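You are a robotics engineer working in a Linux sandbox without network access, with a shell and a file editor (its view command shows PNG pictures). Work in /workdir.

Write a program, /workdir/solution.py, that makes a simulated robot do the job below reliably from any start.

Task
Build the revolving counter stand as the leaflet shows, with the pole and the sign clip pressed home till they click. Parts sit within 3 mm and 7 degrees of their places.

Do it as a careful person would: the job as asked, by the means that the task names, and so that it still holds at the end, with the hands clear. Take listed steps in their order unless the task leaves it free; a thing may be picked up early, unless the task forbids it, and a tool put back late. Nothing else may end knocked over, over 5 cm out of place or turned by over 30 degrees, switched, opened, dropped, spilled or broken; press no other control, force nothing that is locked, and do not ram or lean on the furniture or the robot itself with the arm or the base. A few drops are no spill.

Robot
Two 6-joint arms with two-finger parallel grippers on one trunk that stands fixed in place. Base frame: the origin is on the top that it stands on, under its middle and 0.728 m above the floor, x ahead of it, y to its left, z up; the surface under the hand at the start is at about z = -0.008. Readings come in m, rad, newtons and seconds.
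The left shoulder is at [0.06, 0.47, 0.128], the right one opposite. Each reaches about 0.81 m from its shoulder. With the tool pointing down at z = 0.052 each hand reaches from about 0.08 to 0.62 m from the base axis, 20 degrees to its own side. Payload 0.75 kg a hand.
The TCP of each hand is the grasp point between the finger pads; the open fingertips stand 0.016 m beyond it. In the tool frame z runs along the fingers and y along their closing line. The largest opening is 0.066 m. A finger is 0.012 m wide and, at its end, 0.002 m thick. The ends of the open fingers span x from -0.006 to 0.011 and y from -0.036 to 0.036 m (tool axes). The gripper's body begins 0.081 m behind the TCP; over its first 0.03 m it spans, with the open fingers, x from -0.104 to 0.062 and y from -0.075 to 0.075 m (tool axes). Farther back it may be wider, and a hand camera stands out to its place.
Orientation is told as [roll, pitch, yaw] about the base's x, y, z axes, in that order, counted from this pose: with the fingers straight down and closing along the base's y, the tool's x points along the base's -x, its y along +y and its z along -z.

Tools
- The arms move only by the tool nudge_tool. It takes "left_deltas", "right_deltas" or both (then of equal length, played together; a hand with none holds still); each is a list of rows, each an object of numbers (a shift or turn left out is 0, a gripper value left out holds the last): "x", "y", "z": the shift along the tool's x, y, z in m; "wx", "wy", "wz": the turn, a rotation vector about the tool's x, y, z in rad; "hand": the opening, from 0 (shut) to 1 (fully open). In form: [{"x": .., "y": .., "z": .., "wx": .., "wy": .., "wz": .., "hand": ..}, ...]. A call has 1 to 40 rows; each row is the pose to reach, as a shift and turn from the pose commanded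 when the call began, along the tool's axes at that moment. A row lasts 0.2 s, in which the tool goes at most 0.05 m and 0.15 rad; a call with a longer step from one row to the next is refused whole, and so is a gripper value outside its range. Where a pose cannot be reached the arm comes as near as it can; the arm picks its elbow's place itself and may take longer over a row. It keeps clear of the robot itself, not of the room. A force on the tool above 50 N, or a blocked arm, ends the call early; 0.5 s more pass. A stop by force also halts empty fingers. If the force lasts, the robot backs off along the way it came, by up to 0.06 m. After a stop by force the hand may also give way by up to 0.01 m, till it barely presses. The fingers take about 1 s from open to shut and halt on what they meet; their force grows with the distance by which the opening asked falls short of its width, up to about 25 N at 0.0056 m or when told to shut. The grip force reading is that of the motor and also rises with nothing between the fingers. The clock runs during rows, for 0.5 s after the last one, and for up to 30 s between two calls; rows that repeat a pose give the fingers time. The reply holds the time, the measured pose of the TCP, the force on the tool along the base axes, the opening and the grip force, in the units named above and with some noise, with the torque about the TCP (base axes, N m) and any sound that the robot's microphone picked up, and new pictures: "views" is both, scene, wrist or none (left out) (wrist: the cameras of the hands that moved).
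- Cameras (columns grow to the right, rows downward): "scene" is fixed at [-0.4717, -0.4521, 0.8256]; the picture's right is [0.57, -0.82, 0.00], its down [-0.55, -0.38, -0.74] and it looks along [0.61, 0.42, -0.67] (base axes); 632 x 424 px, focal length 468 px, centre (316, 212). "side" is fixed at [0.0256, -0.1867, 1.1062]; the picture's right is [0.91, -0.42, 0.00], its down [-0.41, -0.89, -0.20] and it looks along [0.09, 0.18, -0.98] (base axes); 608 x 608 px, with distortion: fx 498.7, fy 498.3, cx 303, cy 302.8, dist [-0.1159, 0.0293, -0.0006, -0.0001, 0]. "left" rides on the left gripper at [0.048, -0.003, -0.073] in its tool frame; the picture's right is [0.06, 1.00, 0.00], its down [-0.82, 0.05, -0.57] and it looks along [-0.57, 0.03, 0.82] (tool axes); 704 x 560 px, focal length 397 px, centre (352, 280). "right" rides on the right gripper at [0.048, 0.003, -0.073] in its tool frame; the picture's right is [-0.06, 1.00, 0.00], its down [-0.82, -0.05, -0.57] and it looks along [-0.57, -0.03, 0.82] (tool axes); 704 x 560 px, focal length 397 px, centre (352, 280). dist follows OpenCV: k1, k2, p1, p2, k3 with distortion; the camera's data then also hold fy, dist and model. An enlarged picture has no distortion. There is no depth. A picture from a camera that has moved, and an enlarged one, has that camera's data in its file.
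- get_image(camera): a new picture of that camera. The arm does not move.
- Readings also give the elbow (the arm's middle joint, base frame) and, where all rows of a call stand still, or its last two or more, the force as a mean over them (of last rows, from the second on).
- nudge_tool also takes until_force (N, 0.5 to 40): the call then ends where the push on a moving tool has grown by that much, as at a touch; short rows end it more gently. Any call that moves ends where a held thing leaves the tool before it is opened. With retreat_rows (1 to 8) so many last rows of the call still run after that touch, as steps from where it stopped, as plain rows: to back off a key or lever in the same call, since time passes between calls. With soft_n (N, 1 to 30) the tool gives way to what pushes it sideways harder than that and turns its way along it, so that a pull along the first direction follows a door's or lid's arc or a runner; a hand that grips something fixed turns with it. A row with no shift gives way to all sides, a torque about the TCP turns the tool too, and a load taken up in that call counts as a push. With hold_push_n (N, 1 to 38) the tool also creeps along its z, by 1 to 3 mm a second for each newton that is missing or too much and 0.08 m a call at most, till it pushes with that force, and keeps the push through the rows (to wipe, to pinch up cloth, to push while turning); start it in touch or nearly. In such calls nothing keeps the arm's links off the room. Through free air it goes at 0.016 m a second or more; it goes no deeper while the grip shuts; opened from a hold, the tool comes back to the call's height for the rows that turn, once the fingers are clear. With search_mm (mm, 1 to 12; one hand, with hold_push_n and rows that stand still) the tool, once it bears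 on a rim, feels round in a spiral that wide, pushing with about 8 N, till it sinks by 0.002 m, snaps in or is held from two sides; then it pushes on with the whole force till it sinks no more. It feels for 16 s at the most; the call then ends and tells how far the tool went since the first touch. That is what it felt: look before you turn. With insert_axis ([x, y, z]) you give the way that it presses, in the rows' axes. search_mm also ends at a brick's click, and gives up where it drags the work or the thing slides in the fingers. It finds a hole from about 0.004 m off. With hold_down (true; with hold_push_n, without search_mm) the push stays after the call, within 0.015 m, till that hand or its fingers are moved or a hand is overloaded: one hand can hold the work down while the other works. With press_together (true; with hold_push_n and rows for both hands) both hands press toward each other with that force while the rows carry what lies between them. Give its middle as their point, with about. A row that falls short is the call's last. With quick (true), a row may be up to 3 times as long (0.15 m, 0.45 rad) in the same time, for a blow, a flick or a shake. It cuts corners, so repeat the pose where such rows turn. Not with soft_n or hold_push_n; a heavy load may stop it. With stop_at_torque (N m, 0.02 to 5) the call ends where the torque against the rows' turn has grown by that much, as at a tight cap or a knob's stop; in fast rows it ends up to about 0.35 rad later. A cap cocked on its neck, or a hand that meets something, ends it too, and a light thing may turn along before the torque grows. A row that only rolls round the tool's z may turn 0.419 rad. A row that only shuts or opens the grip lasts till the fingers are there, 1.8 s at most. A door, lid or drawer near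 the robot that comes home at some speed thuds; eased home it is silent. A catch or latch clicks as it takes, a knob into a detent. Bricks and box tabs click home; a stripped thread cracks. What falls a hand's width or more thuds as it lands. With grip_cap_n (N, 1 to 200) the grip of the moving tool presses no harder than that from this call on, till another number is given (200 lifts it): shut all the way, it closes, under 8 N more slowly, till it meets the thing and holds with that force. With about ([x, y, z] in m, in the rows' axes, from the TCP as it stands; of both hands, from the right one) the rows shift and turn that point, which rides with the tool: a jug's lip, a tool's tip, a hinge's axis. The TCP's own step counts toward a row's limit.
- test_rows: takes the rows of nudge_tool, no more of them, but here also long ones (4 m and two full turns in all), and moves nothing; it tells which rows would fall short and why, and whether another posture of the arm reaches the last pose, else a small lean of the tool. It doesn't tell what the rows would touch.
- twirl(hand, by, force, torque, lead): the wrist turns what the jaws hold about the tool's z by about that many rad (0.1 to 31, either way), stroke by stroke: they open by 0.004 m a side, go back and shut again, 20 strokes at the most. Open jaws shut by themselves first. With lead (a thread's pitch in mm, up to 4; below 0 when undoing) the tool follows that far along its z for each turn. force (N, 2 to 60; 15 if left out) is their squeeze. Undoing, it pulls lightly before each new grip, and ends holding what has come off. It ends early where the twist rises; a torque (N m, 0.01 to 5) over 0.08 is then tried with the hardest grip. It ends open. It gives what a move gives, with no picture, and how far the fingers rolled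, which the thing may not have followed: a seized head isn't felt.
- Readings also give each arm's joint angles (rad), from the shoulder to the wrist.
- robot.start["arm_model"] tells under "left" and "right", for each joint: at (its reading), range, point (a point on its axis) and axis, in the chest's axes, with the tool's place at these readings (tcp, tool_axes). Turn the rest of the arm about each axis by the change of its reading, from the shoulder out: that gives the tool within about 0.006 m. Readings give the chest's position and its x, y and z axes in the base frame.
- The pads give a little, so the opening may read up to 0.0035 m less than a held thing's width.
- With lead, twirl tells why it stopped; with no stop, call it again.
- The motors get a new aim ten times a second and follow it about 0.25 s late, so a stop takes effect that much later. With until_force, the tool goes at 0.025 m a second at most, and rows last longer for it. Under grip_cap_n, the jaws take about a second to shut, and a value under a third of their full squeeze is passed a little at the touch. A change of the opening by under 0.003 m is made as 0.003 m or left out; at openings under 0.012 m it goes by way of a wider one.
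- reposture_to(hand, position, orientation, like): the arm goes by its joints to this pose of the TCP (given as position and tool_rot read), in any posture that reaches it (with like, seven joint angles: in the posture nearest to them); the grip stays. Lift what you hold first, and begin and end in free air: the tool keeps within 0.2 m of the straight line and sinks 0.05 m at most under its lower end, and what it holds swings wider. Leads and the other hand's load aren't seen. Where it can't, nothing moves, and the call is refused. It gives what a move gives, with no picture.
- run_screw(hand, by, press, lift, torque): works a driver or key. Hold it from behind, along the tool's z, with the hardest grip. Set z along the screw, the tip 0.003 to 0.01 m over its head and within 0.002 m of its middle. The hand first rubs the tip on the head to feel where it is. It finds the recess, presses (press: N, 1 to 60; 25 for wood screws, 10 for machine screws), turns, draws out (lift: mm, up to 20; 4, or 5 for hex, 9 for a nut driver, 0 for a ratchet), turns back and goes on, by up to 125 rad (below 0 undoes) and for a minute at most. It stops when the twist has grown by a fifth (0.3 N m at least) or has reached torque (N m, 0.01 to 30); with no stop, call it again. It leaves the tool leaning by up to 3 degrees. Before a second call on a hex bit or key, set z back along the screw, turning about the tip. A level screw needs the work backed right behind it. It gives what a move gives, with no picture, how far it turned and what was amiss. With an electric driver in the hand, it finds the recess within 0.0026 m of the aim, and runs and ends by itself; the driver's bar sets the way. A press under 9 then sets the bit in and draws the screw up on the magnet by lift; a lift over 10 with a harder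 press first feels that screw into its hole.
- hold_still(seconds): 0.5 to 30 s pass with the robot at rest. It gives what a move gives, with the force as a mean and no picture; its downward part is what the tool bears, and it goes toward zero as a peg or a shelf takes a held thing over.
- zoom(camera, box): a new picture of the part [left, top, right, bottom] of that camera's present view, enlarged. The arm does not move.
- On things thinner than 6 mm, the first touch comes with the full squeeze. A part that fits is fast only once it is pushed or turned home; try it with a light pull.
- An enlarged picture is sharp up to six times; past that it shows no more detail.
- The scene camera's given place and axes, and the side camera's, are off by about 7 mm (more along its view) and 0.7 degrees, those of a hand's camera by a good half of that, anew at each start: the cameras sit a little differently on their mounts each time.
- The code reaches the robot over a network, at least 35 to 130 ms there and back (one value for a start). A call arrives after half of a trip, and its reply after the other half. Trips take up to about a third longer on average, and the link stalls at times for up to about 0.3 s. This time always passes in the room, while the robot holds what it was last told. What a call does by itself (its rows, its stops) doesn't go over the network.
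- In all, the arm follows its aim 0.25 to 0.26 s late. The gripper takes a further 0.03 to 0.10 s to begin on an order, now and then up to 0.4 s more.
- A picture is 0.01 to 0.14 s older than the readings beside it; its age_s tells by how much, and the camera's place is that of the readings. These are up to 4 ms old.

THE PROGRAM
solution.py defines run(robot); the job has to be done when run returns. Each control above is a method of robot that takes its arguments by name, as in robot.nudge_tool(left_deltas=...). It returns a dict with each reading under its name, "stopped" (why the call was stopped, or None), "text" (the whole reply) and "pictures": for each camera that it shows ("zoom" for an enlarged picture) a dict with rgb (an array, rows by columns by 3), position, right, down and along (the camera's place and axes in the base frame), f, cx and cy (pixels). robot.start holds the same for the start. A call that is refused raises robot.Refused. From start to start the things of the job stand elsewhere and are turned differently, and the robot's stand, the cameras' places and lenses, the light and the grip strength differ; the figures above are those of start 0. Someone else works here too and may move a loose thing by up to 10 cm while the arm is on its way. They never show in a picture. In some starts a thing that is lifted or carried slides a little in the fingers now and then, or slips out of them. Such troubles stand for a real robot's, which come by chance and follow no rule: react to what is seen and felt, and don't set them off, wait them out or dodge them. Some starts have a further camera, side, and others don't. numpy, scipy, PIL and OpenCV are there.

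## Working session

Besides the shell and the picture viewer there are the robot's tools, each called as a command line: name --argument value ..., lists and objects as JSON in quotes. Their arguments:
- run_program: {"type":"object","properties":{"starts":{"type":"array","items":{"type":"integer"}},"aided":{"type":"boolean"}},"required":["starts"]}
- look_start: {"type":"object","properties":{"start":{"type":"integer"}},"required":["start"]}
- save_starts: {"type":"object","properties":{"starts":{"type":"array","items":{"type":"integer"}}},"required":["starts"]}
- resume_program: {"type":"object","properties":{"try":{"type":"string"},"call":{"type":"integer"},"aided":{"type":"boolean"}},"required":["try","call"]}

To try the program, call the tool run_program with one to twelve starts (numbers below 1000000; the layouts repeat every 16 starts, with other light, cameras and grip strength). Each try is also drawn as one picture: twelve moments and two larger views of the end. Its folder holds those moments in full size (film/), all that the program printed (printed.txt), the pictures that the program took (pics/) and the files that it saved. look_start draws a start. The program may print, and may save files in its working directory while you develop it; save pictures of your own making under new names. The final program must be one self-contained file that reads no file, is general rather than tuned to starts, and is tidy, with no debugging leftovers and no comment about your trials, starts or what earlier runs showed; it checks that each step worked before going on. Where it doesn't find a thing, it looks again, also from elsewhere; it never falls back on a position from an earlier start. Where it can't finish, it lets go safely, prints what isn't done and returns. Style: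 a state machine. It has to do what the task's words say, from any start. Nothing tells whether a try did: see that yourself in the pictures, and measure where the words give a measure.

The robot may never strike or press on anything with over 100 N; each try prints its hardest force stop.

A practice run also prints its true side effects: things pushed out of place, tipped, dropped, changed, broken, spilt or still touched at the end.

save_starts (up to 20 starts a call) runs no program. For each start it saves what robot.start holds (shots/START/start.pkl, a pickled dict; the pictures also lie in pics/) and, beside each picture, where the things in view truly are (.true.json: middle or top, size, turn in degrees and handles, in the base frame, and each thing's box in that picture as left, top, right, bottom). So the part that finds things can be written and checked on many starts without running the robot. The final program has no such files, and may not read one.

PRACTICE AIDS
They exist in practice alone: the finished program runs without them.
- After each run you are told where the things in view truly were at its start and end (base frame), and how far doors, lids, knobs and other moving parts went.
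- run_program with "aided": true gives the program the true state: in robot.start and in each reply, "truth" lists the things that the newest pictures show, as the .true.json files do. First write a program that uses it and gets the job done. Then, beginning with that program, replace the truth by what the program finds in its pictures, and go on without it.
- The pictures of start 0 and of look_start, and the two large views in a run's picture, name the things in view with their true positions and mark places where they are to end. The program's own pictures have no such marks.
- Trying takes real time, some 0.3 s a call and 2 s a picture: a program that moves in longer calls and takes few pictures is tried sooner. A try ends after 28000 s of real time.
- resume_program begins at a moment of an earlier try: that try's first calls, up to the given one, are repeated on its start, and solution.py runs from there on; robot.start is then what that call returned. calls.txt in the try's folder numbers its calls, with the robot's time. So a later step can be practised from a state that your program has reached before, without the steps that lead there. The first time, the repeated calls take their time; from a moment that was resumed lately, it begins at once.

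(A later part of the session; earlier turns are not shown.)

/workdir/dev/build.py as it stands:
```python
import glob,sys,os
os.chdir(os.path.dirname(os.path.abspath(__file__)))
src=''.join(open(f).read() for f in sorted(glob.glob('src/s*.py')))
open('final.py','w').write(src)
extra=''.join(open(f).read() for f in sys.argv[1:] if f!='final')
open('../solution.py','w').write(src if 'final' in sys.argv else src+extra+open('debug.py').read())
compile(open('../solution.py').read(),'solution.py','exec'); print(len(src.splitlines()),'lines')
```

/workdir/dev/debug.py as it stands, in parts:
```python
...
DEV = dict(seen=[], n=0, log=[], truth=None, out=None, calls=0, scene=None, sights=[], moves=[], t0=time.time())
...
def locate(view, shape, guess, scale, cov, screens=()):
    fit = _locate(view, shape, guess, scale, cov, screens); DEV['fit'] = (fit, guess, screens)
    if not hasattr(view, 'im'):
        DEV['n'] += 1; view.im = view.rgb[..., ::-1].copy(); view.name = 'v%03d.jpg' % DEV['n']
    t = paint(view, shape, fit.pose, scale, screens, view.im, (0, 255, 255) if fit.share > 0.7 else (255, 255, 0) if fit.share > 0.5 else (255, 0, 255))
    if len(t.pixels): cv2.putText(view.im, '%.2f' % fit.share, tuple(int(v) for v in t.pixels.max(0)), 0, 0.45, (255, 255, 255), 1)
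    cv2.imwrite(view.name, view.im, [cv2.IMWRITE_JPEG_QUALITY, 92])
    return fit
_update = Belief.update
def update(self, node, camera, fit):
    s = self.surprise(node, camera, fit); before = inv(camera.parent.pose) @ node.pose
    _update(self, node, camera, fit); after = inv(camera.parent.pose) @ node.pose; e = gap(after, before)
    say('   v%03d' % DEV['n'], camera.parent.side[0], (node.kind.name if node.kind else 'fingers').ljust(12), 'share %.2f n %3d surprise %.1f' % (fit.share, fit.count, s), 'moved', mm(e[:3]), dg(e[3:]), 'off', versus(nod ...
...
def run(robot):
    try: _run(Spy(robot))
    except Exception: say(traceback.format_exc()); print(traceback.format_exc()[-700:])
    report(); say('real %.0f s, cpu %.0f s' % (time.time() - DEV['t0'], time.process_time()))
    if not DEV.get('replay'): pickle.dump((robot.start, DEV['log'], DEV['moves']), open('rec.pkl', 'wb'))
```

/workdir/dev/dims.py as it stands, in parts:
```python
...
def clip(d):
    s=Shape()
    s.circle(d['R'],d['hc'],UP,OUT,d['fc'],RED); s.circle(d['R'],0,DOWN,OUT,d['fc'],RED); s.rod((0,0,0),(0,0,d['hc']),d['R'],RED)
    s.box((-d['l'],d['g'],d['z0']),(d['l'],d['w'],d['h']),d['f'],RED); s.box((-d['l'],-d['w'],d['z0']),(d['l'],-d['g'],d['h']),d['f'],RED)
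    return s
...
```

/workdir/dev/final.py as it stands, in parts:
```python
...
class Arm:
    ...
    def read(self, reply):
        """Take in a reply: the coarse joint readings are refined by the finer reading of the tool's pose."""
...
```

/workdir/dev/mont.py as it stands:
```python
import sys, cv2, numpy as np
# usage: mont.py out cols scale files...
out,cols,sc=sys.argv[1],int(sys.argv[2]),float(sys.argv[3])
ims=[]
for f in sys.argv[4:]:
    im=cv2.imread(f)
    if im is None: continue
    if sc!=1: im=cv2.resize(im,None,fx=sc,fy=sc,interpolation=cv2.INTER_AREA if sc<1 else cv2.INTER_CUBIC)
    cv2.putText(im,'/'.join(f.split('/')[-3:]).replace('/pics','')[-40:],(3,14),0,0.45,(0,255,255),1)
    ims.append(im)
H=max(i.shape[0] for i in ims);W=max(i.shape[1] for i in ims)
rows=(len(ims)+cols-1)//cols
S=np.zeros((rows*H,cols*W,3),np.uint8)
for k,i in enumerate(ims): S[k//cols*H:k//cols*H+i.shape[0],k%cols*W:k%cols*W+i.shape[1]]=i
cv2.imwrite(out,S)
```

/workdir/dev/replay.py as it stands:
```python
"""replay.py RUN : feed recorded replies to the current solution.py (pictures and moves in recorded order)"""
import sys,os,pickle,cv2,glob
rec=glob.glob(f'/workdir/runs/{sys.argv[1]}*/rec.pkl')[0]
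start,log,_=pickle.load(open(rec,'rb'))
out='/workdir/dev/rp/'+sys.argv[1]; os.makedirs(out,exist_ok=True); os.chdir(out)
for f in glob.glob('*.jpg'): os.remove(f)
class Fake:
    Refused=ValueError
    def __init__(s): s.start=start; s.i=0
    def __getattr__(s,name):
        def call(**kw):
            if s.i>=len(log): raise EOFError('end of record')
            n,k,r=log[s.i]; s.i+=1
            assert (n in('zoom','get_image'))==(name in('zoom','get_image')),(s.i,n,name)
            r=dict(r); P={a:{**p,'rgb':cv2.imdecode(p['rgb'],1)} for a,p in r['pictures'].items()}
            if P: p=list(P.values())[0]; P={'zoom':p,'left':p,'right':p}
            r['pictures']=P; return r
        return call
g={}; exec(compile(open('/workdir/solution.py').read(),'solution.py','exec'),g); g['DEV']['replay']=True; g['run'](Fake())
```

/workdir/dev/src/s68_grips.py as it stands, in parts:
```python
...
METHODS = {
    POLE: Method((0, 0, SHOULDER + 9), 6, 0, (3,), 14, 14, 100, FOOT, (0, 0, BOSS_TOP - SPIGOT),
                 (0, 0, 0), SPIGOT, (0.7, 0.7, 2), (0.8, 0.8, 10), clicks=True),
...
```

View /workdir/dev/m.png

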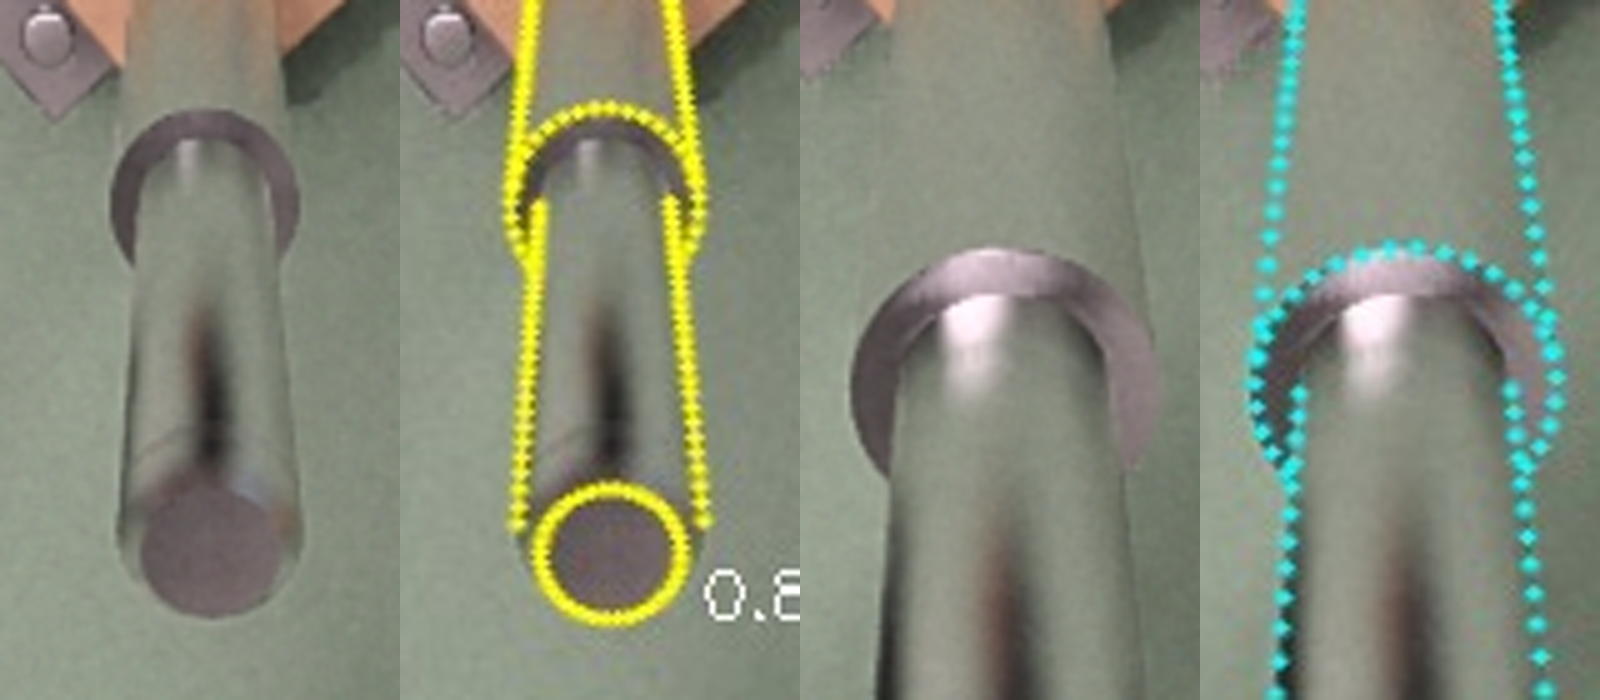

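```bash
cd /workdir/dev; python3 - <<'E'
s=open('debug.py').read()
s=s.replace("    _update(self, node, camera, fit); after","    if node.kind: DEV['sights'].append(dict(n=DEV['n'], kind=node.kind.name, pose=fit.pose, scale=fit.scale, screens=DEV['fit'][2], png=DEV['view'].png, f=DEV['view'].focal, c=DEV['view'].centre, held=node.parent is camera.parent))\n    _update(self, node, camera, fit); after")
s=s.replace("DEV['fit'] = (fit, guess, screens)\n","DEV['fit'] = (fit, guess, screens); DEV['view'] = view\n    if not hasattr(view, 'png'): view.png = cv2.imencode('.png', view.rgb)[1]\n")
s=s.replace("    if not DEV.get('replay')","    pickle.dump(DEV['sights'], open('sights.pkl', 'wb'))\n    if not DEV.get('replay')")
open('debug.py','w').write(s)
open('scan.py','w').write('''"""scan.py KIND maxdist 'old' 'new with {}' v1,v2,.. dirs.. : edge agreement of recorded sightings under changed model source"""
import sys,pickle,glob,cv2,numpy as np
kind,maxd,old,new,vals=sys.argv[1:6]; src=open('/workdir/dev/final.py').read(); assert old in src
S=[s for d in sys.argv[6:] for f in glob.glob(d+'/sights.pkl') for s in pickle.load(open(f,'rb')) if s['kind']==kind and np.linalg.norm(s['pose'][:3,3])<float(maxd)]
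print(len(S),'sightings')
for v in vals.split(','):
    g={}; exec(src.replace(old,new.replace('{}',v)),g); K=[k for k in g.values() if isinstance(k,g['Kind']) and k.name==kind][0]; sh=[]
    for s in S:
        view=g['View'](dict(rgb=cv2.imdecode(s['png'],1),f=s['f'][0],cx=s['c'][0]+.5,cy=s['c'][1]+.5,right=[1,0,0],down=[0,1,0],along=[0,0,1],position=[0,0,0]))
        sh.append(g['refine'](view,K.shape,s['pose'],s['scale'],s['pose'],g['spread'](2,2),s['screens'],[4,3,2,1.5,1.5]).share)
    print(v,'%.3f'%np.mean(sh),np.round(sh[:14],2))
''')
E
python3 build.py; python3 replay.py 013 >/dev/null; python3 scan.py pole 1 "32.0, 167.0, 250.0" "32.0, {}, 250.0" 166,168,169,170,171,172,174 rp/013
```

```text
1706 lines
2 sightings
166 0.747 [0.84 0.65]
168 0.784 [0.85 0.71]
169 0.799 [0.86 0.74]
170 0.796 [0.86 0.73]
171 0.768 [0.86 0.68]
172 0.729 [0.84 0.61]
174 0.695 [0.78 0.61]
```

```bash
cd /workdir/dev; sed -i 's/32.0, 167.0, 250.0/32.0, 170.0, 250.0/' src/s20_parts.py; sed -i 's/SHOULDER + 9), 6/SHOULDER + 11), 6/' src/s68_grips.py; python3 build.py; cat > lg.sh <<'E'
# lg.sh RUN FROMCALL [TOCALL]
f=$(ls -d /workdir/runs/$1*|head -1)/log.txt
awk -v a=$2 -v b=${3:-99999} '{ if (match($0,/^\[ *[0-9]+\]/)) {n=substr($0,2,RLENGTH-2)+0; if (n>=a && n<=b) print} else if ($0 ~ /Setback|Error|line [0-9]+, in/ ) print }' $f | sed 's/  */ /g; s/\[ /[/g; s/ \]/]/g; s/surprise/sur/; s/share //' | cut -c1-170
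E
```

```text
1706 lines
```

run_program --starts '[0]' --aided true

```text
start 0: the program ran to its end; ended at 99 s after 64 calls; force stops 0; side effects: spin bearing is still touched; picture: runs/014_start0/film.png
truly, at the start (base frame, m): cast stand foot middle [0.186, 0.063, 0.016], turned -113.0 degrees; bearing ring middle [0.041, 0.188, -0.002], turned -108.0 degrees; hook hub middle [0.092, 0.336, 0.005], turned -42.0 degrees; display hook middle [0.087, -0.149, 0.016], turned -1.0 degrees; display hook middle [0.086, -0.194, 0.016], turned -1.0 degrees; display hook middle [0.085, -0.24, 0.016], turned -1.0 degrees; display hook middle [0.084, -0.285, 0.016], turned -1.0 degrees; sign card middle [0.244, -0.26, 0.028], turned -91.0 degrees; stand pole middle [0.266, 0.249, 0.115], turned -91.0 degrees; sign clip middle [0.164, -0.162, 0.01], turned -83.0 degrees; leaflet middle [0.423, -0.351, 0.134], turned -101.0 degrees; carton of carded spares middle [0.552, 0.533, 0.042], turned -95.0 degrees
truly, at the end (base frame, m): cast stand foot middle [0.186, 0.063, 0.016], turned -113.0 degrees; bearing ring middle [0.182, 0.071, 0.28], turned -78.0 degrees; hook hub middle [0.092, 0.336, 0.005], turned -42.0 degrees; display hook middle [0.087, -0.149, 0.016], turned -1.0 degrees; display hook middle [0.086, -0.194, 0.016], turned -1.0 degrees; display hook middle [0.085, -0.24, 0.016], turned -1.0 degrees; display hook middle [0.084, -0.285, 0.016], turned -1.0 degrees; sign card middle [0.244, -0.26, 0.028], turned -91.0 degrees; stand pole middle [0.097, 0.18, 0.008], turned -144.0 degrees; sign clip middle [0.164, -0.162, 0.01], turned -83.0 degrees; leaflet middle [0.423, -0.351, 0.134], turned -101.0 degrees
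Traceback (most recent call last):
  File "solution.py", line 1822, in run
    try: _run(Spy(robot))
         ~~~~^^^^^^^^^^^^
  File "solution.py", line 1706, in run
    Job(robot).run()
    ~~~~~~~~~~~~~~^^
  File "solution.py", line 1423, in run
    state = state()
  File "solution.py", line 1786, in g
    return f(self, *a, **k)
  File "solution.py", line 1648, in carry
    self.watch()
    ~~~~~~~~~~^^
  File "solution.py", line 1547, in watch
    raise Setback("the " + self.base.kind.name + " is not where it was")
<run_path>.Setback: the pole is not where it was
```

```bash
cd /workdir/dev; bash lg.sh 014 27 58; cd ../runs/014_start0; python3 ../../dev/mont.py ../../dev/m.png 3 0.9 v015.jpg v016.jpg v017.jpg v018.jpg v019.jpg v020.jpg
```

```text
[28] v013 l pole 0.85 n 176 sur 0.5 moved [0.2 -0.2 -0.7] [0.1 0.3 -0.] off [-1.5 2.3 -0.6] s 0.9340
[28] == grasp pole
[29] glide miss [-0.5 -1.4 0.1] [0.1 0.2 -0.] F [-0.7 -1.4 6.6]
[30] v014 l pole 0.75 n 176 sur 0.4 moved [0.3 0.1 0.] [0. 0.1 -0.] off [-1.4 2.3 -0.4] s 0.9340
[31] glide miss [0.3 0.6 -0.4] [0.1 0.2 -0.] F [0.7 1.1 6.8]
[31] settle 0 from [0.3 0.6 -0.4] to [0.3 0.6 -0.4] [0.1 0.2 -0.]
[32] fingers 0.0 -> 11.9
[32] == lift pole
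[33] glide miss [0.2 -0.6 0.1] [-0.1 0. -0.] F [2.9 -1.8 -9.]
[34] v015 l pole 0.81 n 167 sur 0.4 moved [-1.3 0.6 0.1] [-0.2 -0.5 0.] off [-1.9 2.2 -0.4] s 0.9341
[34] == carry pole
[36] v016 l foot 0.56 n 43 sur 4.5 moved [4.4 -1. -8.4] [-0.4 -1.1 0.1] off [-4.8 8. 0.1] s 0.9329
[36] v016 l pole NOT SEEN 0.40 n 64/196
[36] v016 l pole NOT SEEN 0.42 n 62/196
[37] glide miss [0.1 0.2 -0.] [0.1 0.2 0.2] F [5.7 -18.4 5.2]
[37] == enter pole
[38] v017 l foot 0.61 n 48 sur 2.3 moved [0.2 -0.1 -1.5] [-0.2 -0.3 0.1] off [-5.8 8.9 0.] s 0.9328
[38] v017 l pole 0.57 n 64 sur 0.2 moved [-0.3 0. -0.] [-0. -0.1 0.] off [0.1 0.1 -8.5] s 0.9328
[39] settle 1 from [-0.9 1.1 -3.5] to [-0.4 -0.2 1.8] [-0.8 -0.3 -0.7]
[40] nudge push 0.0 from [-0.4 -0.2 -3.2] to [-0.4 -0.5 1.] [-0.8 -0.3 -1.] h 26.8 F [5.2 -19.6 5.4]
[41] nudge push 0.0 from [-0.4 -0.5 -3.] to [-0.1 -0.7 -0.5] [-0.7 -0.3 -1.3] h 24.4 F [6.1 -18.6 6.2]
[41] == lower pole
[42] glide miss [0.1 -0.1 -17.9] [2.4 0.7 -0.] F [4.7 -13.5 17.]
[43] nudge push 0.0 from [-1.8 6.7 -24.] to [-3.6 10. -22.4] [2.8 0.9 0.1] h 21.4 F [1.1 0.7 24.9]
[44] nudge push 0.0 from [-3.6 10. -22.4] to [-3.5 9.5 -21.2] [2.7 0.9 -0.3] h 20.2 F [0.1 -2.5 25.1]
[44] == press pole
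[45] nudge push 10 from [-3.6 9.6 -2.] to [-0.5 0.2 -1.7] [1.1 0.3 -0.7] h 19.9 F [-4.4 12.4 5.7]
[46] nudge push 18 from [-0.5 0.2 -2.] to [-0.3 -1.2 -1.] [0.9 0.3 -1.1] h 18.8 F [2.3 -5.8 30.7]
[47] nudge push 26 from [-0.3 -1.2 -2.] to [-0.3 -1.2 -2.] [0.8 0.4 -1.1] h 18.8 F [0.3 3.7 27.4]
[48] nudge push 33 from [-0.3 -1.2 -2.] to [-0.3 -1.9 -1.9] [0.7 0.4 -1.8] h 18.8 F [-2.2 9.7 29.4]
[49] nudge push 39 from [-0.3 -1.9 -2.] to [-0.4 -2.8 -1.9] [0.5 0.7 -1.6] h 18.6 F [0. 5.8 37.5]
[50] == release pole
[51] fingers 41.1 -> 40.9
[52] glide miss [1. -0.4 -0.6] [0.2 0.1 -0.1] F [-3.4 17. -14.9]
[52] == check pole
[53] v018 l foot 0.95 n 94 sur 2.7 moved [-3.6 0.9 0.8] [0. -0. -0.] off [-4.2 6.8 1.4] s 0.9323
[53] v018 l pole NOT SEEN 0.10 n 178/191
[53] v018 l pole NOT SEEN 0.35 n 94/94
[53] == choose pole
[53] == approach bearing ring
[55] v019 l bearing ring 0.89 n 88 sur 1.7 moved [-1.2 2. -1.4] [-0.1 -0.2 -0.1] off [-1.3 -1.1 2.4] s 0.9301
[55] == grasp bearing ring
[56] glide miss [0.1 -0.9 -0.2] [-0.2 0.1 -0.1] F [1.3 -0.5 8.1]
[57] v020 l bearing ring 0.94 n 88 sur 1.2 moved [0.3 0.1 0.9] [0.1 0.1 -0.1] off [-1.2 -0.9 1.6] s 0.9310
[58] glide miss [0.6 0.4 -1.2] [0.2 -0.1 0.1] F [0.4 5.5 8.2]
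 File "solution.py", line 1822, in run
 File "solution.py", line 1706, in run
 File "solution.py", line 1423, in run
 File "solution.py", line 1786, in g
 File "solution.py", line 1648, in carry
 File "solution.py", line 1547, in watch
 raise Setback("the " + self.base.kind.name + " is not where it was")
<run_path>.Setback: the pole is not where it was
```

View /workdir/dev/m.png

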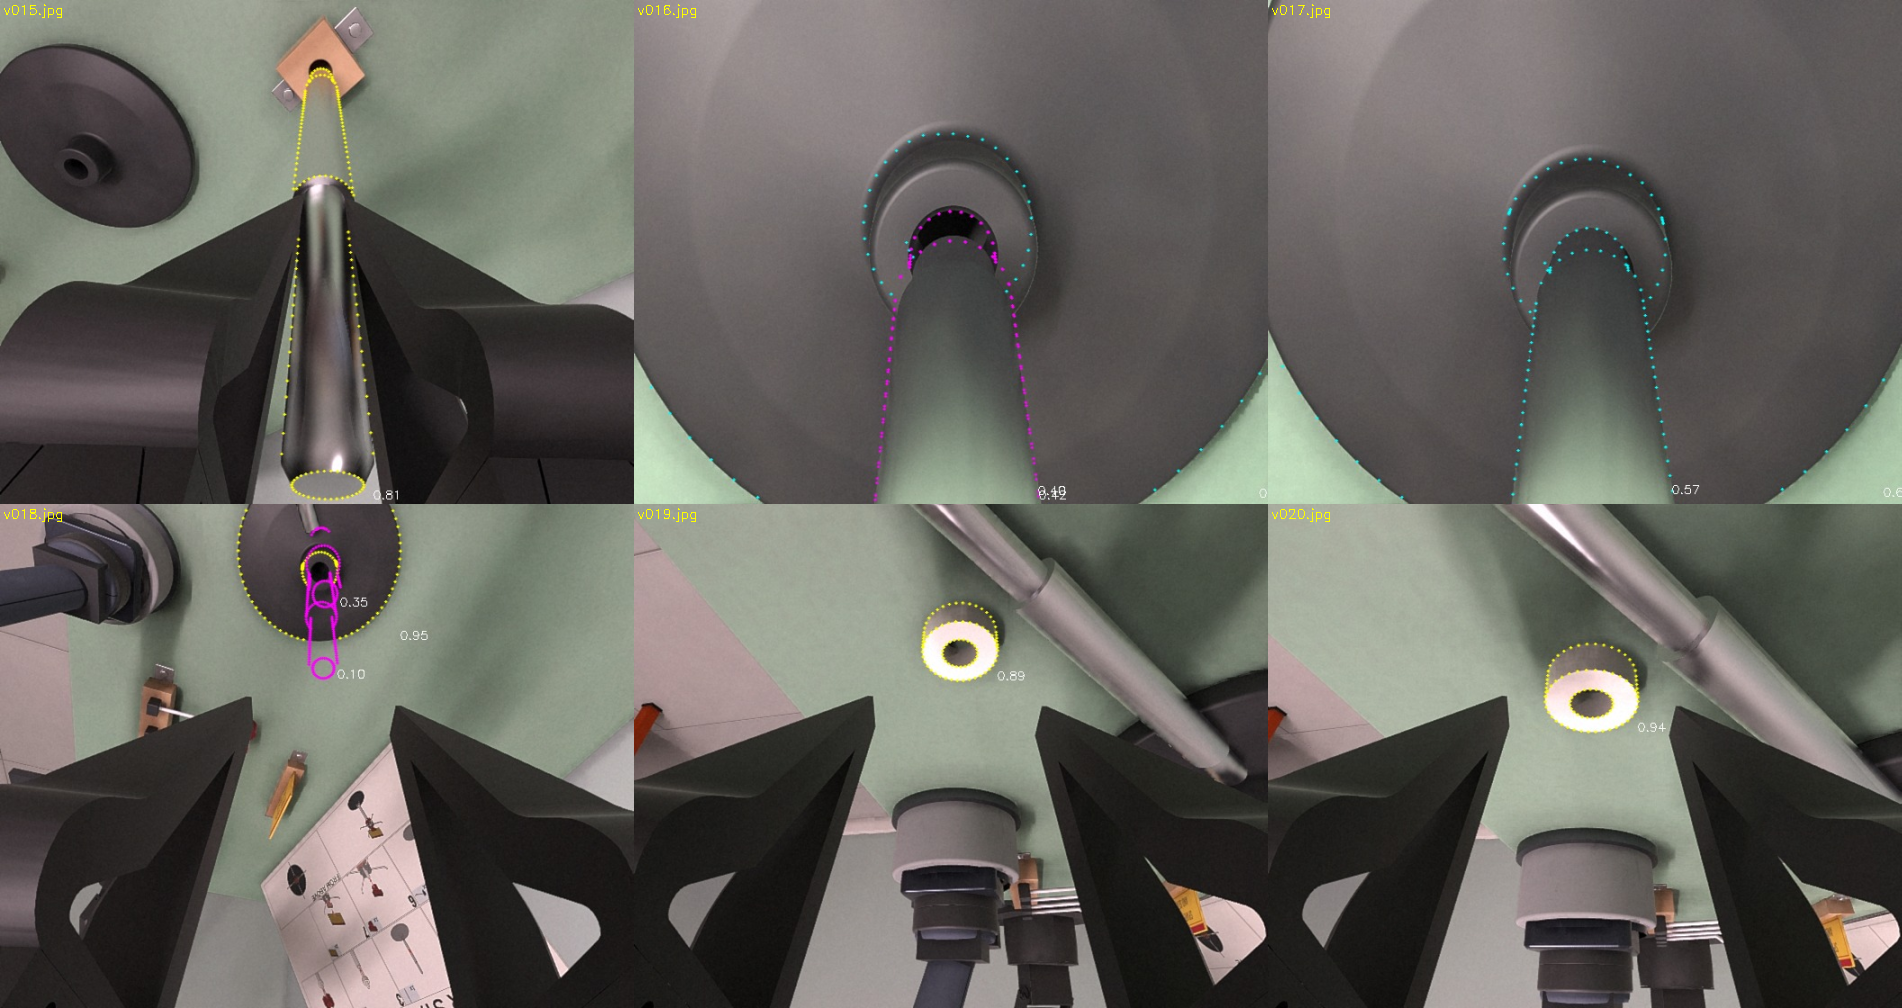

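```bash
cd /workdir/dev; python3 - <<'E'
import cv2,numpy as np,pickle
start,log,_=pickle.load(open('../runs/014_start0/rec.pkl','rb'))
P=[cv2.imdecode(list(r['pictures'].values())[0]['rgb'],1)[...,::-1] for n,k,r in log if r['pictures']]
def g(im): return (255*np.clip(im/170.,0,1)**0.8).astype(np.uint8)
a=cv2.resize(g(P[11][40:290,0:250]),None,fx=2.8,fy=2.8,interpolation=cv2.INTER_CUBIC)
b=cv2.resize(g(P[13][100:400,230:480]),None,fx=7/3,fy=7/3,interpolation=cv2.INTER_CUBIC)
c=cv2.resize(g(P[15][0:160,280:430]),None,fx=4.375,fy=4.375,interpolation=cv2.INTER_CUBIC)
cv2.imwrite('m.png',np.hstack([a,b[:700],c[:700]]))
E
```

```text
(no output)
```

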